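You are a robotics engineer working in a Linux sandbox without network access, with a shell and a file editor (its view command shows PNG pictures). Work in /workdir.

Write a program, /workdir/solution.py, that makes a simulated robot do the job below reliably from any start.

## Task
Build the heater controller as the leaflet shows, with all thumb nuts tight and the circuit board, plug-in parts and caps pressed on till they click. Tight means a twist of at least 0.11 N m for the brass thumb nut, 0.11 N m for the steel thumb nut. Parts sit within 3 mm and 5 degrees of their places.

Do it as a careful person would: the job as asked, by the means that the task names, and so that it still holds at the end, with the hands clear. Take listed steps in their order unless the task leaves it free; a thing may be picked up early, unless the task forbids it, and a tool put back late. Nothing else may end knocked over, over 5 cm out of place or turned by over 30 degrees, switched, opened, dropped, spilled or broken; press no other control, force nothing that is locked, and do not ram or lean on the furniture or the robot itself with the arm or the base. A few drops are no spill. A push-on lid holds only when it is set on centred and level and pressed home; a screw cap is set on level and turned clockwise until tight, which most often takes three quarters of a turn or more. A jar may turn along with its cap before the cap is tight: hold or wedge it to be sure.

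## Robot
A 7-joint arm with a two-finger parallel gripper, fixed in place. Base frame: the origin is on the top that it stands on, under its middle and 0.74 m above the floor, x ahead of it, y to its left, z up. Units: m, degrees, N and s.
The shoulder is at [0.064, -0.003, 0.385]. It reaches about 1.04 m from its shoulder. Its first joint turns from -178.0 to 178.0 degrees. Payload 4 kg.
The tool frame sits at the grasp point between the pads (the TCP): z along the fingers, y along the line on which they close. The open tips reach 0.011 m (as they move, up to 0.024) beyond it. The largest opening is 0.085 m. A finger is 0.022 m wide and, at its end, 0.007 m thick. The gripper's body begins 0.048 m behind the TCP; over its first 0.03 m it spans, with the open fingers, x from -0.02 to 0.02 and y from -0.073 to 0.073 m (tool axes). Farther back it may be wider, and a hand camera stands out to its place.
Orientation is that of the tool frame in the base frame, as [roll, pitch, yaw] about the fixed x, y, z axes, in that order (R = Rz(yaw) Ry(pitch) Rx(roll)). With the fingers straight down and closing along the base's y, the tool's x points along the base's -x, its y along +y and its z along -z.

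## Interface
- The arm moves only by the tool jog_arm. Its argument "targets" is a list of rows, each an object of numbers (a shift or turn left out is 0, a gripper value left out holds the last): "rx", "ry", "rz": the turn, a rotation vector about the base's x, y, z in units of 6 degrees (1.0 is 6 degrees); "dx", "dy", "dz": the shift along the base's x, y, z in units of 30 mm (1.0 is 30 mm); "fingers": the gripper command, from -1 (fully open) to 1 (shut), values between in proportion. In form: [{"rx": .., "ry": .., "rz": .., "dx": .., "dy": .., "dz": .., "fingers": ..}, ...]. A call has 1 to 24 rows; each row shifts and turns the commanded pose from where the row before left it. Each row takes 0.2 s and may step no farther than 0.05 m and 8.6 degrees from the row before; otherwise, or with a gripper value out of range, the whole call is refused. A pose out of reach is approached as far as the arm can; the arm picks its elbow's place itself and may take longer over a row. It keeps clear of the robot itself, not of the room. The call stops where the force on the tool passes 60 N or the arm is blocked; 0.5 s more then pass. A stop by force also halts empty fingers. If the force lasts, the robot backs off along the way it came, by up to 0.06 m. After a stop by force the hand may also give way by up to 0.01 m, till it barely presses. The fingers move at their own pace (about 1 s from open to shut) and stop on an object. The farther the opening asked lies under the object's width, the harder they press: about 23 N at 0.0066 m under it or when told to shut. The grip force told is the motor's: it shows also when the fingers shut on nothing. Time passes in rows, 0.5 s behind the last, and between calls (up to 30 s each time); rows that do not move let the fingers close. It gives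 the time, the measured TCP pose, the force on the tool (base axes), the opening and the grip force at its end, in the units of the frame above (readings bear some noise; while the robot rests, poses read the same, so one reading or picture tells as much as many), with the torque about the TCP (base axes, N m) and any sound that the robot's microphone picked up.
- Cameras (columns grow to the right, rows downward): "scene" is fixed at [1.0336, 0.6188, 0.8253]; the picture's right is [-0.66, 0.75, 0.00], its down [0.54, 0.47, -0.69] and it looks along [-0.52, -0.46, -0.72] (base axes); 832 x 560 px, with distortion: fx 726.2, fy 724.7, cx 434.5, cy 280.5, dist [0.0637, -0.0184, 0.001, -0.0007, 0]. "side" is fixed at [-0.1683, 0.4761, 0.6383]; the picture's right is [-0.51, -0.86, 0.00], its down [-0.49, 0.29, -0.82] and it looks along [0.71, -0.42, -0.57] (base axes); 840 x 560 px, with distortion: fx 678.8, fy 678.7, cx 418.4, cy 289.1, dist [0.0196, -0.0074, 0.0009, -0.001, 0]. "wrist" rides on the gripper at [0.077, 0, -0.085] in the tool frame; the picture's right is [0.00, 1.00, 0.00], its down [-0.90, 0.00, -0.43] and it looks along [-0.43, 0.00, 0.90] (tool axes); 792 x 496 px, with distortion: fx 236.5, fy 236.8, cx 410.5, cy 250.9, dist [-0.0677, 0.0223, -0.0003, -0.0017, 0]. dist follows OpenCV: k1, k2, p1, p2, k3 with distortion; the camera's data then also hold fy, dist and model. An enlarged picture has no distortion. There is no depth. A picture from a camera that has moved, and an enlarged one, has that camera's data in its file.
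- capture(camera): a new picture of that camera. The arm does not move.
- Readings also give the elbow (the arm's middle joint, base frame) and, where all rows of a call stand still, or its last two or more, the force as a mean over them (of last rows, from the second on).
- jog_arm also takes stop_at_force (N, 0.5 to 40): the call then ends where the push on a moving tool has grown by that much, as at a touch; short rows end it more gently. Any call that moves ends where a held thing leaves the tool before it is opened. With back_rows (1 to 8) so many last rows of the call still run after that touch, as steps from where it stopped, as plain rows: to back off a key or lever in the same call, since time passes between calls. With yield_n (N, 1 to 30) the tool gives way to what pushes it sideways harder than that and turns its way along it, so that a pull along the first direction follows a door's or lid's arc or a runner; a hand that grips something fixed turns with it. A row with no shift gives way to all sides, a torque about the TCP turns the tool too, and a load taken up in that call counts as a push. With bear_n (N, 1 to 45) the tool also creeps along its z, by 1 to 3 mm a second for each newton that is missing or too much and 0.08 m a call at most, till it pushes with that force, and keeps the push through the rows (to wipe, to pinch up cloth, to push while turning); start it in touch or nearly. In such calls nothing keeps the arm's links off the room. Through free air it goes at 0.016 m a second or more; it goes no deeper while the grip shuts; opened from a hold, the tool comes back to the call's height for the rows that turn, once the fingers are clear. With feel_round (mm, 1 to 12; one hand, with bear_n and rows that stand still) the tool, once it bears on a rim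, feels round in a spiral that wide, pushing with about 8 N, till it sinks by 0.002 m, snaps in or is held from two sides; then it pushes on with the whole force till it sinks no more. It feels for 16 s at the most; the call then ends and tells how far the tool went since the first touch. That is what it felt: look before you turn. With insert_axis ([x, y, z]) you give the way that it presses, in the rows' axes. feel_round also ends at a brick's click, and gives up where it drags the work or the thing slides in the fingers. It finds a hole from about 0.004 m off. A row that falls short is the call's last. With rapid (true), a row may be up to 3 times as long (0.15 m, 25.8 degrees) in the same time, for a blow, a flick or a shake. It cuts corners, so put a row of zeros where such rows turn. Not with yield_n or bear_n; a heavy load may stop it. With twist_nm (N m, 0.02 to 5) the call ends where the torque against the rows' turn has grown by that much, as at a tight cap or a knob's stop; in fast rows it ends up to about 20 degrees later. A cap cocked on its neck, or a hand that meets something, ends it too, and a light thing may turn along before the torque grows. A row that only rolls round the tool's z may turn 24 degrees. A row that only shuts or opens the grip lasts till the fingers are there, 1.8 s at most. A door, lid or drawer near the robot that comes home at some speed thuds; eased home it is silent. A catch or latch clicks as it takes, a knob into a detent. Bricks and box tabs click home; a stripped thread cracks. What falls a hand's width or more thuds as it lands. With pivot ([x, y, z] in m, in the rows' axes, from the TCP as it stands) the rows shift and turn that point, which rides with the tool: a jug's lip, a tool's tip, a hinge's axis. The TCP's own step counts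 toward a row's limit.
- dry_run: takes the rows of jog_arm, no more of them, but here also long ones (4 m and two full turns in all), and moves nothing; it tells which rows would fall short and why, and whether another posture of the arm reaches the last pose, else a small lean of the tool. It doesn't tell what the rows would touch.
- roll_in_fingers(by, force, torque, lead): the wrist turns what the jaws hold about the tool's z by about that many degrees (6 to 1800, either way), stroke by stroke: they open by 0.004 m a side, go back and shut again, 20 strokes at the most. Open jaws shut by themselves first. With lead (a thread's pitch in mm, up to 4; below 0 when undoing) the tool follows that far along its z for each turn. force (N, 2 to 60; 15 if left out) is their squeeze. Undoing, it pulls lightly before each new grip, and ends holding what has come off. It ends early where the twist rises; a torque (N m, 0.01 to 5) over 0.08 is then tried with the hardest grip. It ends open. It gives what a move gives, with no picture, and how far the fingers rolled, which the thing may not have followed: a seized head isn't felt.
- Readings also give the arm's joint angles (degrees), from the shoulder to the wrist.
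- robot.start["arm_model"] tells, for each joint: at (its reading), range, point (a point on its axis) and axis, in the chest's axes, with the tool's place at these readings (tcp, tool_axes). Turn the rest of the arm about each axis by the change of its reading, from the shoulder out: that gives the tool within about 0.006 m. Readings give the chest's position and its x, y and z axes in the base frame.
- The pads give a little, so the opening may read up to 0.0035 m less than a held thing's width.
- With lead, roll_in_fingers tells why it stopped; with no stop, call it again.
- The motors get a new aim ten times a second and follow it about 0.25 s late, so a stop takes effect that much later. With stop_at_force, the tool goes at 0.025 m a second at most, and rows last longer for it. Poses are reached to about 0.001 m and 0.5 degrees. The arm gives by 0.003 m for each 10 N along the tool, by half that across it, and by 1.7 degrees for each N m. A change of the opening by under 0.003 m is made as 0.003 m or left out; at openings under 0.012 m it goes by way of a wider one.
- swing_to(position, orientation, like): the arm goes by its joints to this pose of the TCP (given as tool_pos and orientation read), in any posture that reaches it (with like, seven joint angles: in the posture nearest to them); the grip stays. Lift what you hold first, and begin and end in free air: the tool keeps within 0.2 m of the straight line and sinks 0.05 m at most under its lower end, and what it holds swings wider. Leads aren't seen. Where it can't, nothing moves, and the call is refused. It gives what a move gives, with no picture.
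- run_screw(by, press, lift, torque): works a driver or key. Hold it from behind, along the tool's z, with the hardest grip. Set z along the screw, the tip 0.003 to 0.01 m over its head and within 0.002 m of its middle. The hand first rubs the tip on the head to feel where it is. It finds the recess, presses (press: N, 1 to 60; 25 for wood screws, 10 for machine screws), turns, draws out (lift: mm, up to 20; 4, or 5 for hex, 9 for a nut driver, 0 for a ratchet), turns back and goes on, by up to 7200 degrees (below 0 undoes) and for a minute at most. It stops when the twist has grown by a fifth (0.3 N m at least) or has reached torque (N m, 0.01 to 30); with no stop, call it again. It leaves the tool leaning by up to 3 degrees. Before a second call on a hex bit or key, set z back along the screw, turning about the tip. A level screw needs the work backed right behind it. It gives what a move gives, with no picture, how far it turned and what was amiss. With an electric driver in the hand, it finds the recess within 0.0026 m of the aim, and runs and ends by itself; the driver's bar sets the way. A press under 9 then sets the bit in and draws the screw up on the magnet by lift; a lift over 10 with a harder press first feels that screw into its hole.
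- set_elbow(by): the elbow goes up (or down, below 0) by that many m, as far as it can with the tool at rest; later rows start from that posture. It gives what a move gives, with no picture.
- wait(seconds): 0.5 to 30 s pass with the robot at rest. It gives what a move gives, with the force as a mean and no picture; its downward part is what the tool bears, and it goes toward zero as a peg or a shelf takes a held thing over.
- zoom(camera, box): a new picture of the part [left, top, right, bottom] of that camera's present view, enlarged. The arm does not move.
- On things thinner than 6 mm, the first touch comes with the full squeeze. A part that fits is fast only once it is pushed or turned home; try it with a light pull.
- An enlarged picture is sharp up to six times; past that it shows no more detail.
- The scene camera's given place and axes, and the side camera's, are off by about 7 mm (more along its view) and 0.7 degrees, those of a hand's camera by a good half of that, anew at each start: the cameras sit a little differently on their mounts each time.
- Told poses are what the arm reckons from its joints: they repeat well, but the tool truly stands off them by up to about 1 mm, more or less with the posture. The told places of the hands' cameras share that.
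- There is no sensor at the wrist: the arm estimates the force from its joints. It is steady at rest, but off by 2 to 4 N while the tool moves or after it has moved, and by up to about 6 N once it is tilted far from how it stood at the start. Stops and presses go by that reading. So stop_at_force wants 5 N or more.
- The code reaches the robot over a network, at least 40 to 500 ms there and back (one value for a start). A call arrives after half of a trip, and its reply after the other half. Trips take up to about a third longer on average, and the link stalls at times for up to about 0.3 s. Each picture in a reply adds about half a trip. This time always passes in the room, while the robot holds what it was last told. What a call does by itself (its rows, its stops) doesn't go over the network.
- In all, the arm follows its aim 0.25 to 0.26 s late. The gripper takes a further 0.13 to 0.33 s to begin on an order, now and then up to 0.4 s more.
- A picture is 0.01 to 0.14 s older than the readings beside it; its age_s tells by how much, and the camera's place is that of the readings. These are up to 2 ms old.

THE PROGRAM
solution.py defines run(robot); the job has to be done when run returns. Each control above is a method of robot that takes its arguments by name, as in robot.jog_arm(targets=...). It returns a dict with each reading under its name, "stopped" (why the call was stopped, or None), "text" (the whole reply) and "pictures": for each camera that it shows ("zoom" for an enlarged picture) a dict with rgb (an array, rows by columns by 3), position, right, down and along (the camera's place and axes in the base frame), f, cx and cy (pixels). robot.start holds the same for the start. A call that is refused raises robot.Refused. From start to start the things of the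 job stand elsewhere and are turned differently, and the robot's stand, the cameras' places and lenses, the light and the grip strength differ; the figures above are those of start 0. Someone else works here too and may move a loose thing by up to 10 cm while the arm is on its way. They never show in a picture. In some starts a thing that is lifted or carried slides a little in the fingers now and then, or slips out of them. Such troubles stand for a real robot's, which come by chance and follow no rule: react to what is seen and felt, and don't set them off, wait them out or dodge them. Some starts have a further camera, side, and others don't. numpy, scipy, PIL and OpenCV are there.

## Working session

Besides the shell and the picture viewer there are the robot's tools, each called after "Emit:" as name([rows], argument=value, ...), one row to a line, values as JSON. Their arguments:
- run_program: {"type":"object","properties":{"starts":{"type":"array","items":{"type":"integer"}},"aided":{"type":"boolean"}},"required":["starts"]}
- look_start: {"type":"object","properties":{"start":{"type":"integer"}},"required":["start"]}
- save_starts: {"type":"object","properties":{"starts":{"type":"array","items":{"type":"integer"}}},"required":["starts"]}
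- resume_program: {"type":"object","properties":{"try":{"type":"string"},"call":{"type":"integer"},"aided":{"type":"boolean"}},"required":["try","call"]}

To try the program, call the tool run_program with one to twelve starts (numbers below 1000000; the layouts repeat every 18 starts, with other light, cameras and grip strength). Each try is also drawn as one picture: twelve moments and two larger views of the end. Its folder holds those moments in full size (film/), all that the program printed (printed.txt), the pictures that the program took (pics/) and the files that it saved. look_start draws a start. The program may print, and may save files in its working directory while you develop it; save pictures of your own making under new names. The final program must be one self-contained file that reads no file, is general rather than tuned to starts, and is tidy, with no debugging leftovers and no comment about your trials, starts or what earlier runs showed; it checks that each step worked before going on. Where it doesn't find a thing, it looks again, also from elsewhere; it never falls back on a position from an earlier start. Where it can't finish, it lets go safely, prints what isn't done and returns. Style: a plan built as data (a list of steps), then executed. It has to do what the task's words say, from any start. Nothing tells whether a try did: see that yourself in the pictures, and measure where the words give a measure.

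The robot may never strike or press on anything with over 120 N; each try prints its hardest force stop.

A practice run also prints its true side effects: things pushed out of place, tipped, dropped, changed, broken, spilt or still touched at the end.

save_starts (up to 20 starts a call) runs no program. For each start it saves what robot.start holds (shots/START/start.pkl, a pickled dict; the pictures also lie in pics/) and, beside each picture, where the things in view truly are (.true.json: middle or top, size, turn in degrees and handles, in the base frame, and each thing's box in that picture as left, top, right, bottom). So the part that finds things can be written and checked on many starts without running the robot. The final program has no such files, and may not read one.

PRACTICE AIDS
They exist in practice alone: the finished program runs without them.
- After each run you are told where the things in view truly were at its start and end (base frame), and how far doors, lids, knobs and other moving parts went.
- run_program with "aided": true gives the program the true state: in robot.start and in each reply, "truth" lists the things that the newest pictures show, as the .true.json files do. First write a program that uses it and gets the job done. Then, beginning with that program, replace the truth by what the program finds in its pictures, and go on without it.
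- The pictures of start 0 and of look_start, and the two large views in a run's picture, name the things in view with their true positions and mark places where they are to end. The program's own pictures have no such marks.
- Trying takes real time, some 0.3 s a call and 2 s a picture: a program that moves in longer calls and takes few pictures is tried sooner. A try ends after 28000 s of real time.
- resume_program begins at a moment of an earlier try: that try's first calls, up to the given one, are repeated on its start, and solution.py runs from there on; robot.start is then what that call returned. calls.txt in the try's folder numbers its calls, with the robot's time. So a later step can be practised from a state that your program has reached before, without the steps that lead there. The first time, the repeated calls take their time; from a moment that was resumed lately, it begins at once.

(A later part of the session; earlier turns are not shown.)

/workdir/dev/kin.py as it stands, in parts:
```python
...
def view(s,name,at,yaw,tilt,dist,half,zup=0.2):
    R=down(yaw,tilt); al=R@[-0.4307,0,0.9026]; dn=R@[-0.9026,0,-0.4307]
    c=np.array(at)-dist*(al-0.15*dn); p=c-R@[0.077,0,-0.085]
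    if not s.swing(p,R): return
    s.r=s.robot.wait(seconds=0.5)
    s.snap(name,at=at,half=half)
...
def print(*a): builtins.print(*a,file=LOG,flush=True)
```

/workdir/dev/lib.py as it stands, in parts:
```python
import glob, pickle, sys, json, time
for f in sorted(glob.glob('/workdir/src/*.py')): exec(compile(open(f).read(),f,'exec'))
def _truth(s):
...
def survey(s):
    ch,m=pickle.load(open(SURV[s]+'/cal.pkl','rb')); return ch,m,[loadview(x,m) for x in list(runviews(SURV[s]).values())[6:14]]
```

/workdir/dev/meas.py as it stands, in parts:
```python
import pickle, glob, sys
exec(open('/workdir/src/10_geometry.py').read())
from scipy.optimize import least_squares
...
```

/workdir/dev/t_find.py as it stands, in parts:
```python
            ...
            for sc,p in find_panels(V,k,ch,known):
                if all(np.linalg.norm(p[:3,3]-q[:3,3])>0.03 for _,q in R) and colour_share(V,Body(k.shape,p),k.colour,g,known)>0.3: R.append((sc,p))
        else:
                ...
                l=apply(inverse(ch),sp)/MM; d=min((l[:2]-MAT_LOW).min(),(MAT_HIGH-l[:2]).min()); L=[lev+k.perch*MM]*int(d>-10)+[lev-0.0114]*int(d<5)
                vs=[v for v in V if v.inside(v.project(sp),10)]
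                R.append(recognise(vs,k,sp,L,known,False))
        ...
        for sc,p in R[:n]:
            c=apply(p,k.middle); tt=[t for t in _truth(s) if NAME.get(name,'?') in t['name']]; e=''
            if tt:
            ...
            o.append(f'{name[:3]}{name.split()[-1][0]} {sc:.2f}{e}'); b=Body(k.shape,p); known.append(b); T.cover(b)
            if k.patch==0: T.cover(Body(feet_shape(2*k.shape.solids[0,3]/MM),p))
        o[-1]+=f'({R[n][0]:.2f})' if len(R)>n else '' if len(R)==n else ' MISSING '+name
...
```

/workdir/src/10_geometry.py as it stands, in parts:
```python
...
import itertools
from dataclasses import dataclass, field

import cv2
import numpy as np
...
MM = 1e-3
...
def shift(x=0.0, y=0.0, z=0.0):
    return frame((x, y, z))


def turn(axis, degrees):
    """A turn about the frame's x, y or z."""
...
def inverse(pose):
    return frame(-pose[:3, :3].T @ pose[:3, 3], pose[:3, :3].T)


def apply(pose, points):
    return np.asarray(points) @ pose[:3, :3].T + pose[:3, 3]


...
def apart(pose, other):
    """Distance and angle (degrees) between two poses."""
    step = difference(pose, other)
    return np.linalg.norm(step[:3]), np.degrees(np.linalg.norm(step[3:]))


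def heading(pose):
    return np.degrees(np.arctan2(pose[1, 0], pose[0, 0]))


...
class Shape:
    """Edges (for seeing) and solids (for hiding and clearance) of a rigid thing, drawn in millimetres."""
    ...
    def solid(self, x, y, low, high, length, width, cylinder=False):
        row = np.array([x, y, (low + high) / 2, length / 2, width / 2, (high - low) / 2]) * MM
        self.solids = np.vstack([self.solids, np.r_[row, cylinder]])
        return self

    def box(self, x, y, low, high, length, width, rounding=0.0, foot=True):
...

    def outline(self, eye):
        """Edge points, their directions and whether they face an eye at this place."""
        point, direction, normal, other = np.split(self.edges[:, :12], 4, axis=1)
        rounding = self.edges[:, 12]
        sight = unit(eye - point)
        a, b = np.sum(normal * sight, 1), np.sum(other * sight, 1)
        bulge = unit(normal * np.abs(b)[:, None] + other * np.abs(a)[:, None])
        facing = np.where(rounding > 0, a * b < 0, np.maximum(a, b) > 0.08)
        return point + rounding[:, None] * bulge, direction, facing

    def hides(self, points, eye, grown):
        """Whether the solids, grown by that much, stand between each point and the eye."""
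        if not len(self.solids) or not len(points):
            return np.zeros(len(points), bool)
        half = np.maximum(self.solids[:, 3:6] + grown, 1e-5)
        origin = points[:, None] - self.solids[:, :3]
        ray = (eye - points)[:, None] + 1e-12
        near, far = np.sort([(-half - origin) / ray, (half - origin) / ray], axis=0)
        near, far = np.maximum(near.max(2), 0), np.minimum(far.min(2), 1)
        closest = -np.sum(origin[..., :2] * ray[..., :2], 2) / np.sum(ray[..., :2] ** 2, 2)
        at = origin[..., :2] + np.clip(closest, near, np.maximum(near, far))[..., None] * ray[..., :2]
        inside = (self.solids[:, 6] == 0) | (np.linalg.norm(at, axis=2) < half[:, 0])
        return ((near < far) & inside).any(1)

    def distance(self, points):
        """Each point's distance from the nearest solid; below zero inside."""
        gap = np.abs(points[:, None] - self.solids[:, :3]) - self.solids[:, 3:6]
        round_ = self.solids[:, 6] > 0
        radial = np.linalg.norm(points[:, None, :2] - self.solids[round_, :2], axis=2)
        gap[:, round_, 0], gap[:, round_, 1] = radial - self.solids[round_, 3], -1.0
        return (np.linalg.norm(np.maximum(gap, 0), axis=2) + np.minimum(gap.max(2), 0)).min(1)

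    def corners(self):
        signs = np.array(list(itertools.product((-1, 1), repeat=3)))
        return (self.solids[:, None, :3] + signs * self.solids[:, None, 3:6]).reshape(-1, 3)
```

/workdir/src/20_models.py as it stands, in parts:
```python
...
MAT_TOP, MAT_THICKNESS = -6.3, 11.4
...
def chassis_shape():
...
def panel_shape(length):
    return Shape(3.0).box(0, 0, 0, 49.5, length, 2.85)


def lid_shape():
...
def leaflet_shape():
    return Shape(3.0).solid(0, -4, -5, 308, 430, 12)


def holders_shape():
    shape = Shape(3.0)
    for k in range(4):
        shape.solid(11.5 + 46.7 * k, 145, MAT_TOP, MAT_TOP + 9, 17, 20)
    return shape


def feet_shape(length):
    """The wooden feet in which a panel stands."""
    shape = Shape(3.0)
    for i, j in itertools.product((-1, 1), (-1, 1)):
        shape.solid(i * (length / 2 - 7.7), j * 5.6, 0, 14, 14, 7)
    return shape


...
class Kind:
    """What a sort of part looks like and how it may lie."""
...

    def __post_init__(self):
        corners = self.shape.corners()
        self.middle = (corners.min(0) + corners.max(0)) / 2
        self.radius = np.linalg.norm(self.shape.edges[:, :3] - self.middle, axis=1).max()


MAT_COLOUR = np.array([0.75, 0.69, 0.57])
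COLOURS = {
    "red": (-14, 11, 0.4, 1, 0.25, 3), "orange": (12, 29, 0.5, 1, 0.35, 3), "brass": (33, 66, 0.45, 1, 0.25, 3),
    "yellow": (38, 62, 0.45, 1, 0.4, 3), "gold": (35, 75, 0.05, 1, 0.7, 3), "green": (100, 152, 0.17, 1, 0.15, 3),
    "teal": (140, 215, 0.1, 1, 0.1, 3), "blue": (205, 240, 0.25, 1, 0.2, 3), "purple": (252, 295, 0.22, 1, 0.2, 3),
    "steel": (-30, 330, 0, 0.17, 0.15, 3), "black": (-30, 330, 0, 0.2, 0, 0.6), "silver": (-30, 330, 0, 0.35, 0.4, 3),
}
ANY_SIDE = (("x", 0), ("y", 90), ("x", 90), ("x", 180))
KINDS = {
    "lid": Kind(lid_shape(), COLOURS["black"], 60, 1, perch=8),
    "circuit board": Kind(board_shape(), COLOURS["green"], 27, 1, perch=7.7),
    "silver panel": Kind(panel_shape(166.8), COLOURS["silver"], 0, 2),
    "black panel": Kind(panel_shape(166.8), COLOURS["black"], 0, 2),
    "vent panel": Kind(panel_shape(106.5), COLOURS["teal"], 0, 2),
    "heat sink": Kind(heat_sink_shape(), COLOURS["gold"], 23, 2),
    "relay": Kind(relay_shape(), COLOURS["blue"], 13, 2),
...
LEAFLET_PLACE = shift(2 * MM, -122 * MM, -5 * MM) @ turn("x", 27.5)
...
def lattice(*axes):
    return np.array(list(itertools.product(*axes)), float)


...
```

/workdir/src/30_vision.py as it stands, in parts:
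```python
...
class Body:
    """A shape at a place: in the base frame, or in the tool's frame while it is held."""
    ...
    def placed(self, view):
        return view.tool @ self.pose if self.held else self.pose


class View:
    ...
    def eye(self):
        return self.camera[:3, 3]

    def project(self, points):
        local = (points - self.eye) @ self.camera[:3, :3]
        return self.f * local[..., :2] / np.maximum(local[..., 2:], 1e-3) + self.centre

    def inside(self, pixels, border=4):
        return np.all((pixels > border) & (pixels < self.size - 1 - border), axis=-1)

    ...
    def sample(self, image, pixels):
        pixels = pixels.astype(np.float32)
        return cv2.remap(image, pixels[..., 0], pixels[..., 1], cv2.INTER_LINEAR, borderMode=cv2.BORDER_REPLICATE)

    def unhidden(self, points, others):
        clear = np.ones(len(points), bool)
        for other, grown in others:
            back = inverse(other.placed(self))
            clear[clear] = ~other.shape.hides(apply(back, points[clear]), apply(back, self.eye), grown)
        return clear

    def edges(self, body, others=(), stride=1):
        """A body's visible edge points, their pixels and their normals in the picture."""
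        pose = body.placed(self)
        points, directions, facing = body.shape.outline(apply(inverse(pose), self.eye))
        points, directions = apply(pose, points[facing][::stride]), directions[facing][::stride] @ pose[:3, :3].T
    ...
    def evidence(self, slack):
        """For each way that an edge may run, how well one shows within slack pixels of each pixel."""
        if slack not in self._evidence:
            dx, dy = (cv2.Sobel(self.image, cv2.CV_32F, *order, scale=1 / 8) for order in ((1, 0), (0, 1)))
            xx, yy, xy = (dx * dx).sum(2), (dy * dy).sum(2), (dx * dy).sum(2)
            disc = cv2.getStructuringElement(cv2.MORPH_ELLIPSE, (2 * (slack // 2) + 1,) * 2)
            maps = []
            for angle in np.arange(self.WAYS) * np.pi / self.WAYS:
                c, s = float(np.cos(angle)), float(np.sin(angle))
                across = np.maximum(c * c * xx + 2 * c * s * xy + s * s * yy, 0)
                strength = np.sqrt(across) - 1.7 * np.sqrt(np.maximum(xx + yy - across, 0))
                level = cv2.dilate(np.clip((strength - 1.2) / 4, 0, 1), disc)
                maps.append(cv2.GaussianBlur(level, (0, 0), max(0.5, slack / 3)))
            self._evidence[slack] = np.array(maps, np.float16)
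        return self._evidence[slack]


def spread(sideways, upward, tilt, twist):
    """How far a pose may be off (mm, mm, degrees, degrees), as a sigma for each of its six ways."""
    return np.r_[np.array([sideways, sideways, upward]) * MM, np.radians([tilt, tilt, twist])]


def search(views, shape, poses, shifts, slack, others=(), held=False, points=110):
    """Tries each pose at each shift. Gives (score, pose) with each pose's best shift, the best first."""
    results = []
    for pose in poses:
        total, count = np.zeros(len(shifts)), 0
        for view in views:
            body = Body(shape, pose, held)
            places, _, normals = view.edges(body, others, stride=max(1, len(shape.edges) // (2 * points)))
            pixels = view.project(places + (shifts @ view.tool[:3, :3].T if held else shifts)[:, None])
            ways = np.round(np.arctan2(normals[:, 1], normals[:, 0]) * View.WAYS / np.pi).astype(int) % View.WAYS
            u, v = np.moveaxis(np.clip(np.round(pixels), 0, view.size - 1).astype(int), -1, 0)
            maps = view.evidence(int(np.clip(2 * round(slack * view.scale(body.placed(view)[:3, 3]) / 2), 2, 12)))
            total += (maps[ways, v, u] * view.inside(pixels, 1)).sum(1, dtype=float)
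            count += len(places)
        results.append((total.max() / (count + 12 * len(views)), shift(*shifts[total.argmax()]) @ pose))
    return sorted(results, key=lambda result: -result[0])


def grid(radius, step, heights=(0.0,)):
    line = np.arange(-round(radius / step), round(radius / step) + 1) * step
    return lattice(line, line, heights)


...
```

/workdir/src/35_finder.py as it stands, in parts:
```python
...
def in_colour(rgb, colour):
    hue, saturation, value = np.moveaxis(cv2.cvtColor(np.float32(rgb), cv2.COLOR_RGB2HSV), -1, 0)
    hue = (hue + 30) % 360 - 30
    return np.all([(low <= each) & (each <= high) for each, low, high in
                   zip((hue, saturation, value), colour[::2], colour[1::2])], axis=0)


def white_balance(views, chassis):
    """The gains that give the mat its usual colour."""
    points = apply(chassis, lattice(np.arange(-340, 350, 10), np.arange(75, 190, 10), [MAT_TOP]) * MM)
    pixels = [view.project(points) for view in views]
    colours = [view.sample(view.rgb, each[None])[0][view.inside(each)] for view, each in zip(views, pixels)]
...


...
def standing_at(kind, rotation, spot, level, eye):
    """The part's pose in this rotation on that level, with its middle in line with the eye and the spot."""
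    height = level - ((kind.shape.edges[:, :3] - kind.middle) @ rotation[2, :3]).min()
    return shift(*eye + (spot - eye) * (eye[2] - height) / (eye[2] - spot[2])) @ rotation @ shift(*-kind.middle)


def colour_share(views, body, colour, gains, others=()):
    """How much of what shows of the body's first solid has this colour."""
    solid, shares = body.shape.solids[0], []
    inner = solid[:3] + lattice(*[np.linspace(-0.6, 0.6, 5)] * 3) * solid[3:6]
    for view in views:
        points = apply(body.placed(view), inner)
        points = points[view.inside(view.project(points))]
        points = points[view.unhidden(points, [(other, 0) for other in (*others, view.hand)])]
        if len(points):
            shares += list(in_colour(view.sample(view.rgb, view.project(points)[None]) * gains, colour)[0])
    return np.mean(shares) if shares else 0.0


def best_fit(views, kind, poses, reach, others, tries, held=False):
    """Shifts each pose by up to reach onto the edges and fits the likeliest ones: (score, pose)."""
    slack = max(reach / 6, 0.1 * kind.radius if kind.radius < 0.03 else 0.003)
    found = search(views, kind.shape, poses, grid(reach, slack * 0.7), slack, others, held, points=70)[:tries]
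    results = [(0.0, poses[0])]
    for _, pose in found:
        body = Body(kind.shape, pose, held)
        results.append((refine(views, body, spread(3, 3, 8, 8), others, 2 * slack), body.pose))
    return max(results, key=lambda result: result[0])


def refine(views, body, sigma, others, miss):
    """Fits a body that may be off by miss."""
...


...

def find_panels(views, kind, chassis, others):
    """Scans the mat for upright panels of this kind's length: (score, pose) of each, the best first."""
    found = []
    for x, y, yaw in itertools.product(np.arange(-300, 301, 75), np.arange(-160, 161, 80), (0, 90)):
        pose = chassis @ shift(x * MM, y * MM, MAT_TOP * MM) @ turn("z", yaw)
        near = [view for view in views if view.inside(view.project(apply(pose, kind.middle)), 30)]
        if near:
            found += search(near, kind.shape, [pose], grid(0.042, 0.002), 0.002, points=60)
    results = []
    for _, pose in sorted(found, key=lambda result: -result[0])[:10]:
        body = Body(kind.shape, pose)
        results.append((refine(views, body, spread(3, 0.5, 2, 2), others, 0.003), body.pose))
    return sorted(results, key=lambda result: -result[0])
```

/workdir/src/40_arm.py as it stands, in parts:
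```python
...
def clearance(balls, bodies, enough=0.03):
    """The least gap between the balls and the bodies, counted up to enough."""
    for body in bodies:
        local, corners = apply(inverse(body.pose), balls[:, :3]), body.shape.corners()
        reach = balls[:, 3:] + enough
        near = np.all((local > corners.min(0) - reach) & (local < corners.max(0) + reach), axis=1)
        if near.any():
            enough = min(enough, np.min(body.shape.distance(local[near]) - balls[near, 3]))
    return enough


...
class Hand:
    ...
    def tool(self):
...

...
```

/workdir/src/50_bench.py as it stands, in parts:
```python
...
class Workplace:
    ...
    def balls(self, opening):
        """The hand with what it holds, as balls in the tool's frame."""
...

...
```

```bash
cd /workdir; export OMP_NUM_THREADS=1 OPENBLAS_NUM_THREADS=1; python3 - <<'E'
s=open('src/35_finder.py').read()
i=s.index('def find_panels')
s=s[:i]+'''def find_panels(views, kind, chassis, others):
    """Scans the mat for panels of this kind's length that stand in their feet: (score, pose), the best first."""
    stood, found, results = kind.shape.joined(feet_shape(kind.shape)), [], []
    for x, y, yaw in itertools.product(np.arange(-300, 301, 60), np.arange(-160, 161, 54), (0, 90)):
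        pose = chassis @ shift(x * MM, y * MM, MAT_TOP * MM) @ turn("z", yaw)
        near = sorted(views, key=lambda view: np.linalg.norm(view.eye - pose[:3, 3]))[:3]
        found += search(near, stood, [pose], grid(0.03, 0.0025) @ chassis[:3, :3].T, 0.003, points=90)
    for _, pose in sorted(found, key=lambda result: -result[0])[:14]:
        along = np.arange(-0.07, 0.07, 0.002)[:, None] * pose[:3, 0]
        body = Body(stood, search(views, stood, [pose], along, 0.003, others)[0][1])
        if all(apart(body.pose, other)[0] > 0.01 for _, other in results):
            results.append((refine(views, body, spread(3, 0.5, 2, 2), others, 0.003), body.pose))
    return sorted(results, key=lambda result: -result[0])
'''
open('src/35_finder.py','w').write(s)
s=open('src/20_models.py').read()
s=s.replace('''def feet_shape(length):
    """The wooden feet in which a panel stands."""
    shape = Shape(3.0)
    for i, j in itertools.product((-1, 1), (-1, 1)):
        shape.solid(i * (length / 2 - 7.7), j * 5.6, 0, 14, 14, 7)
''','''def feet_shape(panel):
    """The wooden feet in which a panel stands."""
    shape = Shape(2.0)
    for i, j in itertools.product((-1, 1), (-1, 1)):
        shape.box(i * (panel.solids[0, 3] / MM - 7.7), j * 5.6, 0, 14, 14, 7, rounding=0.8, foot=False)
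''')
open('src/20_models.py','w').write(s)
s=open('src/10_geometry.py').read()
s=s.replace('''    def outline(self, eye):''','''    def joined(self, other):
        both = Shape(self.pitch)
        both.edges, both.solids = np.vstack([self.edges, other.edges]), np.vstack([self.solids, other.solids])
        return both

    def outline(self, eye):''')
s=s.replace('''        near, far = np.sort([(-half - origin) / ray, (half - origin) / ray], axis=0)
        near, far = np.maximum(near.max(2), 0), np.minimum(far.min(2), 1)
''','''        middle, reach = -origin / ray, half / np.abs(ray)
        near, far = np.maximum((middle - reach).max(2), 0), np.minimum((middle + reach).min(2), 1)
''')
open('src/10_geometry.py','w').write(s)
E
sed -i 's/feet_shape(2\*k.shape.solids\[0,3\]\/MM)/feet_shape(k.shape)/; s/vs=\[v for v in V if v.inside(v.project(sp),10)\]/vs=[v for v in V if v.inside(v.project(sp),3)] or V/' dev/t_find.py
python3 -m cProfile -s tottime dev/t_find.py 0 | head -24 | cut -c1-330
```

```text
0 63s lidl 0.91(0.34) cirb 0.90(0.29) silp 0.85(0.55) blap 0.55!173mm(0.50) MISSING vent panel heas 0.89(0.26) relr 0.94(0.18) orac 0.78t4(0.75) grec 0.82t3(0.44) redp 0.91(0.64) blup 0.83(0.63) yelp 0.79(0.51) purp 0.86(0.86) bran 0.93 bran 0.86(0.38) sten 0.77 sten 0.75(0.34)
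         10702933 function calls (10686027 primitive calls) in 63.681 seconds

   Ordered by: internal time

   ncalls  tottime  percall  cumtime  percall filename:lineno(function)
   885350   17.227    0.000   17.227    0.000 {method 'reduce' of 'numpy.ufunc' objects}
   136089    9.395    0.000   21.569    0.000 10_geometry.py:159(hides)
      475    8.584    0.018   44.352    0.093 30_vision.py:123(search)
    33706    6.592    0.000    6.606    0.000 30_vision.py:41(project)
   140263    2.066    0.000    2.154    0.000 _methods.py:98(_clip)
    20720    1.671    0.000    6.080    0.000 30_vision.py:45(inside)
    37045    1.563    0.000    1.563    0.000 {built-in method numpy.array}
   298657    1.109    0.000    1.150    0.000 10_geometry.py:45(apply)
    13148    0.959    0.000   24.797    0.002 30_vision.py:64(unhidden)
   190171    0.869    0.000    2.958    0.000 _linalg.py:2623(norm)
    12892    0.748    0.000   28.870    0.002 30_vision.py:71(edges)
    12892    0.703    0.000    2.148    0.000 10_geometry.py:149(outline)
   149410    0.680    0.000    1.328    0.000 10_geometry.py:41(inverse)
     4534    0.674    0.000    1.848    0.000 30_vision.py:85(nearest_edges)
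     7260    0.599    0.000    3.256    0.000 30_vision.py:101(evidence)
    13712    0.503    0.000    0.503    0.000 {remap}
       96    0.448    0.005    0.448    0.005 {filter2D}
   174835    0.370    0.000    0.503    0.000 _twodim_base_impl.py:176(eye)
```

```bash
cd /workdir; export OMP_NUM_THREADS=1 OPENBLAS_NUM_THREADS=1; python3 - <<'E'
s=open('src/10_geometry.py').read()
i=s.index('    def hides(self'); j=s.index('    def distance(self')
s=s[:i]+'''    def hides(self, points, eye, grown):
        """Whether the solids, grown by that much, stand between each point and the eye."""
        half = np.maximum(self.solids[:, 3:6] + grown, 1e-5).T[:, :, None]
        origin = points.T[:, None] - self.solids.T[:3, :, None]
        ray = (eye - points).T[:, None] + 1e-12
        middle, reach = -origin / ray, half / np.abs(ray)
        near, far = np.maximum((middle - reach).max(0), 0), np.minimum((middle + reach).min(0), 1)
        closest = -np.sum(origin[:2] * ray[:2], 0) / np.sum(ray[:2] ** 2, 0)
        x, y = origin[:2] + np.minimum(np.maximum(closest, near), far) * ray[:2]
        return ((near < far) & ((self.solids[:, 6:] == 0) | (x * x + y * y < half[0] ** 2))).any(0)

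'''+s[j:]
i=s.index('    def corners(self')
s=s[:i]+'''    @cached_property
    def corners(self):
        signs = np.array(list(itertools.product((-1, 1), repeat=3)))
        return (self.solids[:, None, :3] + signs * self.solids[:, None, 3:6]).reshape(-1, 3)

    @cached_property
    def middle(self):
        return (self.corners.min(0) + self.corners.max(0)) / 2

    @cached_property
    def half(self):
        return self.corners.max(0) - self.middle

    @cached_property
    def radius(self):
        return float(np.linalg.norm(self.half))
'''
s=s.replace("from dataclasses import dataclass, field\n","from dataclasses import dataclass, field\nfrom functools import cache, cached_property\n")
open('src/10_geometry.py','w').write(s)
import re,glob
for f in glob.glob('src/*.py')+['dev/x_survey.py','dev/t_find.py']:
    s=open(f).read(); s=s.replace('.corners()','.corners'); s=s.replace('kind.middle','kind.shape.middle').replace('kind.radius','kind.shape.radius').replace('k.middle','k.shape.middle'); open(f,'w').write(s)
s=open('src/20_models.py').read()
i=s.index('\n    def __post_init__'); j=s.index('\n\nMAT_COLOUR =')
s=s[:i]+s[j:]
open('src/20_models.py','w').write(s)
s=open('src/30_vision.py').read()
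s=s.replace('''        clear = np.ones(len(points), bool)
        for other, grown in others:
            back = inverse(other.placed(self))
            clear[clear] = ~other.shape.hides(apply(back, points[clear]), apply(back, self.eye), grown)
        return clear
''','''        clear = np.ones(len(points), bool)
        if len(points):
            sight = np.linspace(points.mean(0), self.eye, 12)
            width = np.abs(points - sight[0]).max() * 1.7 + np.linalg.norm(sight[1] - sight[0]) / 2
            for other, grown in others:
                back = inverse(other.placed(self))
                if (np.abs(apply(back, sight) - other.shape.middle) < other.shape.half + width).all(1).any():
                    clear &= ~other.shape.hides(apply(back, points), apply(back, self.eye), grown)
        return clear
''')
s=s.replace('''            self._evidence[slack] = np.array(maps, np.float16)
''','''            self._evidence[slack] = np.uint8(255 * np.array(maps) * np.pad(np.ones(self.size[::-1] - 2), 1))
''')
s=s.replace('''            pixels = view.project(places + (shifts @ view.tool[:3, :3].T if held else shifts)[:, None])
''','''            local = np.float32((places - view.eye) @ view.camera[:3, :3]).T[:, None]
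            steps = np.float32((shifts @ view.tool[:3, :3].T if held else shifts) @ view.camera[:3, :3]).T[:, :, None]
            x, y, depth = local + steps
            u, v = (np.clip(np.int32(view.f * each / depth + float(centre + 0.5)), 0, size - 1)
                    for each, centre, size in zip((x, y), view.centre, view.size))
''')
s=s.replace('''            u, v = np.moveaxis(np.clip(np.round(pixels), 0, view.size - 1).astype(int), -1, 0)
''','')
s=s.replace('''            total += (maps[ways, v, u] * view.inside(pixels, 1)).sum(1, dtype=float)
''','''            total += maps.take((ways * view.size[1] + v) * view.size[0] + u).sum(1) / 255
''')
open('src/30_vision.py','w').write(s)
s=open('src/40_arm.py').read()
s=s.replace('''        local, corners = apply(inverse(body.pose), balls[:, :3]), body.shape.corners
        reach = balls[:, 3:] + enough
        near = np.all((local > corners.min(0) - reach) & (local < corners.max(0) + reach), axis=1)
''','''        local = apply(inverse(body.pose), balls[:, :3])
        near = np.all(np.abs(local - body.shape.middle) < body.shape.half + balls[:, 3:] + enough, axis=1)
''')
open('src/40_arm.py','w').write(s)
E
cat > dev/t1.py <<'E'
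exec(open('/workdir/dev/lib.py').read())
for s in (0,13):
    ch,m,V=survey(s); g=white_balance(V,ch); known=[Body(chassis_shape(),ch),Body(holders_shape(),ch),Body(leaflet_shape(),ch@LEAFLET_PLACE)]
    for name,P in (('black panel',[(-235,-42.2),(-235,-97.5)]),('vent panel',[(-215,65.7),(-255,12.8)])):
        k=KINDS[name]; t=time.time(); R=find_panels(V,k,ch,known); print(s,name,round(time.time()-t,1))
        for sc,p in R[:5]: print('  ',round(sc,2),((inverse(ch)@p)[:3,3]*1e3).round(),round(heading(inverse(ch)@p)),round(colour_share(V,Body(k.shape,p),k.colour,g,known),2))
        for x,y in P:
            b=Body(k.shape.joined(feet_shape(k.shape)),ch@shift(x*MM,y*MM,MAT_TOP*MM)); near=sorted(V,key=lambda v:np.linalg.norm(v.eye-b.pose[:3,3]))[:3]
            print('  true',round(search(near,b.shape,[b.pose],grid(.005,.0025),.003,points=90)[0][0],2),round(refine(V,b,spread(3,.5,2,2),known,.003),2),[round(colour_share(V,Body(k.shape,b.pose),COLOURS[c],g,known),2) for c in('silver','black','teal')])
E
python3 dev/t1.py
```

```text
0 black panel 3.1
   0.85 [-235.  -43.   -7.] 0 0.09
   0.67 [-245.   65.   -6.] 0 0.27
   0.61 [-235.  -98.   -6.] 0 0.24
   0.55 [-185.   65.   -6.] 0 0.35
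   0.53 [  79. -122.   -6.] -1 0.06
  true 0.86 0.6 [np.float64(0.88), np.float64(0.13), np.float64(0.0)]
  true 0.82 0.75 [np.float64(0.01), np.float64(0.25), np.float64(0.0)]
0 vent panel 1.5
   0.87 [-215.   65.   -6.] 0 0.25
   0.72 [-205.  -43.   -7.] 0 0.0
   0.66 [-255.   12.   -6.] 0 0.26
   0.59 [-265.  -43.   -7.] 0 0.0
   0.57 [  -6. -123.   -6.] 1 0.0
  true 0.84 0.87 [np.float64(0.01), np.float64(0.7), np.float64(0.25)]
  true 0.83 0.85 [np.float64(0.0), np.float64(0.7), np.float64(0.23)]
13 black panel 3.2
   0.78 [-235.  -98.   -6.] 0 0.08
   0.74 [-235.  -43.   -6.] 0 0.14
   0.63 [-245.   65.   -6.] 0 0.59
   0.52 [-184.   65.   -6.] 0 0.6
   0.47 [  43. -122.   -6.] 1 0.0
  true 0.81 0.56 [np.float64(0.89), np.float64(0.1), np.float64(0.0)]
  true 0.81 0.78 [np.float64(0.12), np.float64(0.08), np.float64(0.0)]
13 vent panel 1.5
   0.84 [-215.   65.   -6.] 0 0.24
   0.82 [-255.   12.   -5.] 0 0.14
   0.64 [-205.  -98.   -5.] 0 0.0
   0.63 [-204.  -43.   -6.] 0 0.0
   0.52 [-239.  -43.   -6.] 0 0.0
  true 0.79 0.84 [np.float64(0.01), np.float64(0.86), np.float64(0.24)]
  true 0.81 0.82 [np.float64(0.02), np.float64(0.74), np.float64(0.14)]
```

```bash
cd /workdir; export OMP_NUM_THREADS=1 OPENBLAS_NUM_THREADS=1; python3 - <<'E'
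s=open('src/35_finder.py').read()
i=s.index('def colour_share'); j=s.index('def best_fit')
s=s[:i]+'''def colour_share(views, body, colour, gains, others=()):
    """How much of what shows of the body's first solid has this colour."""
    solid, coloured, shown = body.shape.solids[0], 0.0, 1e-6
    inner = solid[:3] + lattice(*[np.linspace(-0.6, 0.6, 5)] * 3) * solid[3:6]
    for view in views:
        points = apply(body.placed(view), inner)
        pixels = view.project(points)
        clear = view.inside(pixels) & view.unhidden(points, [(other, 0) for other in (*others, view.hand)])
        area = cv2.contourArea(cv2.convexHull(np.float32(pixels)))
        coloured += area * np.sum(clear & in_colour(view.sample(view.rgb, pixels[None]) * gains, colour)[0])
        shown += area * clear.sum()
    return coloured / shown


'''+s[j:]
s=s.replace('''        along = np.arange(-0.07, 0.07, 0.002)[:, None] * pose[:3, 0]
        body = Body(stood, search(views, stood, [pose], along, 0.003, others)[0][1])
''','''        along = lattice(np.arange(-70, 70, 2), (-2, -1, 0, 1, 2), [0]) * MM @ pose[:3, :3].T
        leaning = [pose @ turn("x", angle) for angle in (-2, 0, 2)]
        body = Body(stood, search(views, stood, leaning, along, 0.001, others)[0][1])
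''').replace("spread(3, 0.5, 2, 2), others, 0.003), body.pose))","spread(3, 0.5, 2, 2), others, 0.001), body.pose))")
open('src/35_finder.py','w').write(s)
s=open('src/20_models.py').read()
i=s.index('    "teal":'); j=s.index('ANY_SIDE =')
s=s[:i]+'''    "teal": (100, 230, 0.06, 1, 0.1, 3), "blue": (205, 240, 0.25, 1, 0.2, 3), "purple": (252, 295, 0.22, 1, 0.2, 3),
    "steel": (-30, 330, 0, 0.17, 0.15, 3), "silver": (-30, 330, 0, 0.35, 0.38, 3),
    "black": (-30, 330, 0, 0.5, 0, 0.35), "glossy black": (-30, 330, 0, 0.17, 0, 0.6),
}
'''+s[j:]
s=s.replace('Kind(lid_shape(), COLOURS["black"]','Kind(lid_shape(), COLOURS["glossy black"]')
a='''    "vent panel": Kind(panel_shape(106.5), COLOURS["teal"], 0, 2),\n'''
s=s.replace(a,'').replace('    "silver panel": Kind(',a+'    "silver panel": Kind(')
open('src/20_models.py','w').write(s)
E
sed -i 's/if all(np.linalg.norm(p\[:3,3\]-q\[:3,3\])>0.03 for _,q in R) and/if all(np.linalg.norm(p[:3,3]-q[:3,3])>0.03 for _,q in R) and clearance(np.r_[apply(p,k.shape.middle),0][None],known)>0.004 and/' dev/t_find.py
python3 dev/t_find.py 0 1 2 3 4 7 > /tmp/a & python3 dev/t_find.py 8 9 10 11 13 14 15 > /tmp/b; wait; cat /tmp/a /tmp/b | sed 's/lidl.*venp \(.* venp\)/venp \1/'
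```

```text
0 35s venp 0.88 venp 0.85 silp 0.85(0.45) blap 0.77 heas 0.89(0.29) relr 0.94(0.18) orac 0.78t5(0.78) grec 0.82t3 redp 0.91(0.64) blup 0.83(0.63) yelp 0.79(0.52) purp 0.86(0.86) bran 0.90 bran 0.86(0.38) sten 0.79 sten 0.77(0.75)
1 35s venp 0.77 venp 0.74 silp 0.80(0.40) blap 0.81 heas 0.85(0.85) relr 0.79(0.35) orac 0.58t81(0.48) grec 0.67t8 redp 0.86 blup 0.87(0.61) yelp 0.84(0.56) purp 0.81 bran 0.69 bran 0.41!t3/43(0.31) sten 0.73 sten 0.69!t8/0(0.43)
2 35s venp 0.86 venp 0.84 silp 0.79(0.45) blap 0.83 heas 0.83(0.41) relr 0.89(0.87) orac 0.85t4(0.33) grec 0.74t5(0.34) redp 0.85(0.64) blup 0.90(0.90) yelp 0.88(0.47) purp 0.83(0.49) bran 0.88 bran 0.81(0.60) sten 0.74!t12/0 sten 0.56(0.56)
3 32s lidl 0.89(0.33) cirb 0.92(0.62) venp 0.84 MISSING vent panel silp 0.84(0.62) blap 0.76(0.62) heas 0.74(0.39) relr 0.92(0.39) orac 0.81t3(0.28) grec 0.83t4(0.47) redp 0.83(0.80) blup 0.75!4mm!t5/90(0.64) yelp 0.81(0.49) purp 0.75(0.65) bran 0.86 bran 0.79(0.39) sten 0.71 sten 0.58(0.55)
4 36s venp 0.88 venp 0.86 silp 0.86(0.43) blap 0.78 heas 0.86(0.41) relr 0.97(0.42) orac 0.71t3(0.27) grec 0.81t4(0.77) redp 0.85 blup 0.83(0.62) yelp 0.82(0.50) purp 0.81(0.54) bran 0.66 bran 0.66(0.36) sten 0.81 sten 0.78(0.48)
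7 36s lidl 0.78(0.41) cirb 0.80(0.54) venp 0.68 MISSING vent panel silp 0.74(0.52) blap 0.83(0.54) heas 0.64(0.36) relr 0.72(0.20) orac 0.54t14(0.35) grec 0.77t2(0.77) redp 0.65(0.62) blup 0.86 yelp 0.63(0.48) purp 0.53!t171/52(0.48) bran 0.72 bran 0.67!t9/0(0.31) sten 0.82 sten 0.66(0.42)
8 39s venp 0.87 venp 0.85 silp 0.83(0.58) blap 0.77 heas 0.84(0.38) relr 0.85(0.37) orac 0.84t5(0.35) grec 0.73t3(0.73) redp 0.88(0.88) blup 0.83(0.82) yelp 0.86(0.58) purp 0.82(0.82) bran 0.79 bran 0.67(0.36) sten 0.51!t83/90 sten 0.47!601mm(0.46)
9 31s venp 0.83 venp 0.83 silp 0.85(0.54) blap 0.84 heas 0.80(0.38) relr 0.94(0.43) orac 0.85t3(0.53) grec 0.77t4 redp 0.86(0.85) blup 0.90(0.59) yelp 0.76(0.49) purp 0.84 bran 0.78 bran 0.62(0.42) sten 0.82 sten 0.59!t84/90(0.51)
10 31s lidl 0.88(0.42) cirb 0.89(0.29) venp 0.88 MISSING vent panel silp 0.82(0.61) blap 0.86(0.61) heas 0.95(0.48) relr 0.86(0.39) orac 0.84t3(0.30) grec 0.61t85(0.45) redp 0.83(0.62) blup 0.79(0.44) yelp 0.76(0.63) purp 0.83 bran 0.83 bran 0.65(0.37) sten 0.78 sten 0.75(0.40)
11 32s venp 0.87 venp 0.79 silp 0.83(0.53) blap 0.90 heas 0.81(0.56) relr 0.82(0.12) orac 0.85t3(0.33) grec 0.80t6 redp 0.85(0.68) blup 0.87(0.84) yelp 0.83(0.50) purp 0.83(0.61) bran 0.85 bran 0.58(0.53) sten 0.83 sten 0.79(0.52)
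13 32s lidl 0.84(0.41) cirb 0.84(0.25) venp 0.84 MISSING vent panel silp 0.74(0.61) blap 0.78(0.61) heas 0.81(0.45) relr 0.81(0.36) orac 0.80t2(0.40) grec 0.74t8(0.47) redp 0.88(0.88) blup 0.86(0.53) yelp 0.68!t12/90(0.42) purp 0.84(0.64) bran 0.82 bran 0.50!t10/90(0.28) sten 0.72 sten 0.64(0.43)
14 38s lidl 0.92(0.44) cirb 0.88(0.40) venp 0.86 MISSING vent panel silp 0.85(0.61) blap 0.85(0.61) heas 0.84(0.45) relr 0.86(0.30) orac 0.84t4(0.30) grec 0.78t95(0.47) redp 0.83(0.81) blup 0.90(0.65) yelp 0.81(0.43) purp 0.86(0.82) bran 0.89 bran 0.86(0.38) sten 0.85 sten 0.82(0.46)
15 35s lidl 0.88(0.38) cirb 0.87(0.56) venp 0.88 MISSING vent panel silp 0.80(0.63) blap 0.86(0.63) heas 0.83(0.45) relr 0.96(0.21) orac 0.81t6(0.32) grec 0.78t8 redp 0.89(0.89) blup 0.83(0.82) yelp 0.83(0.44) purp 0.84(0.72) bran 0.90 bran 0.82(0.36) sten 0.86!t1/180 sten 0.81(0.45)
```

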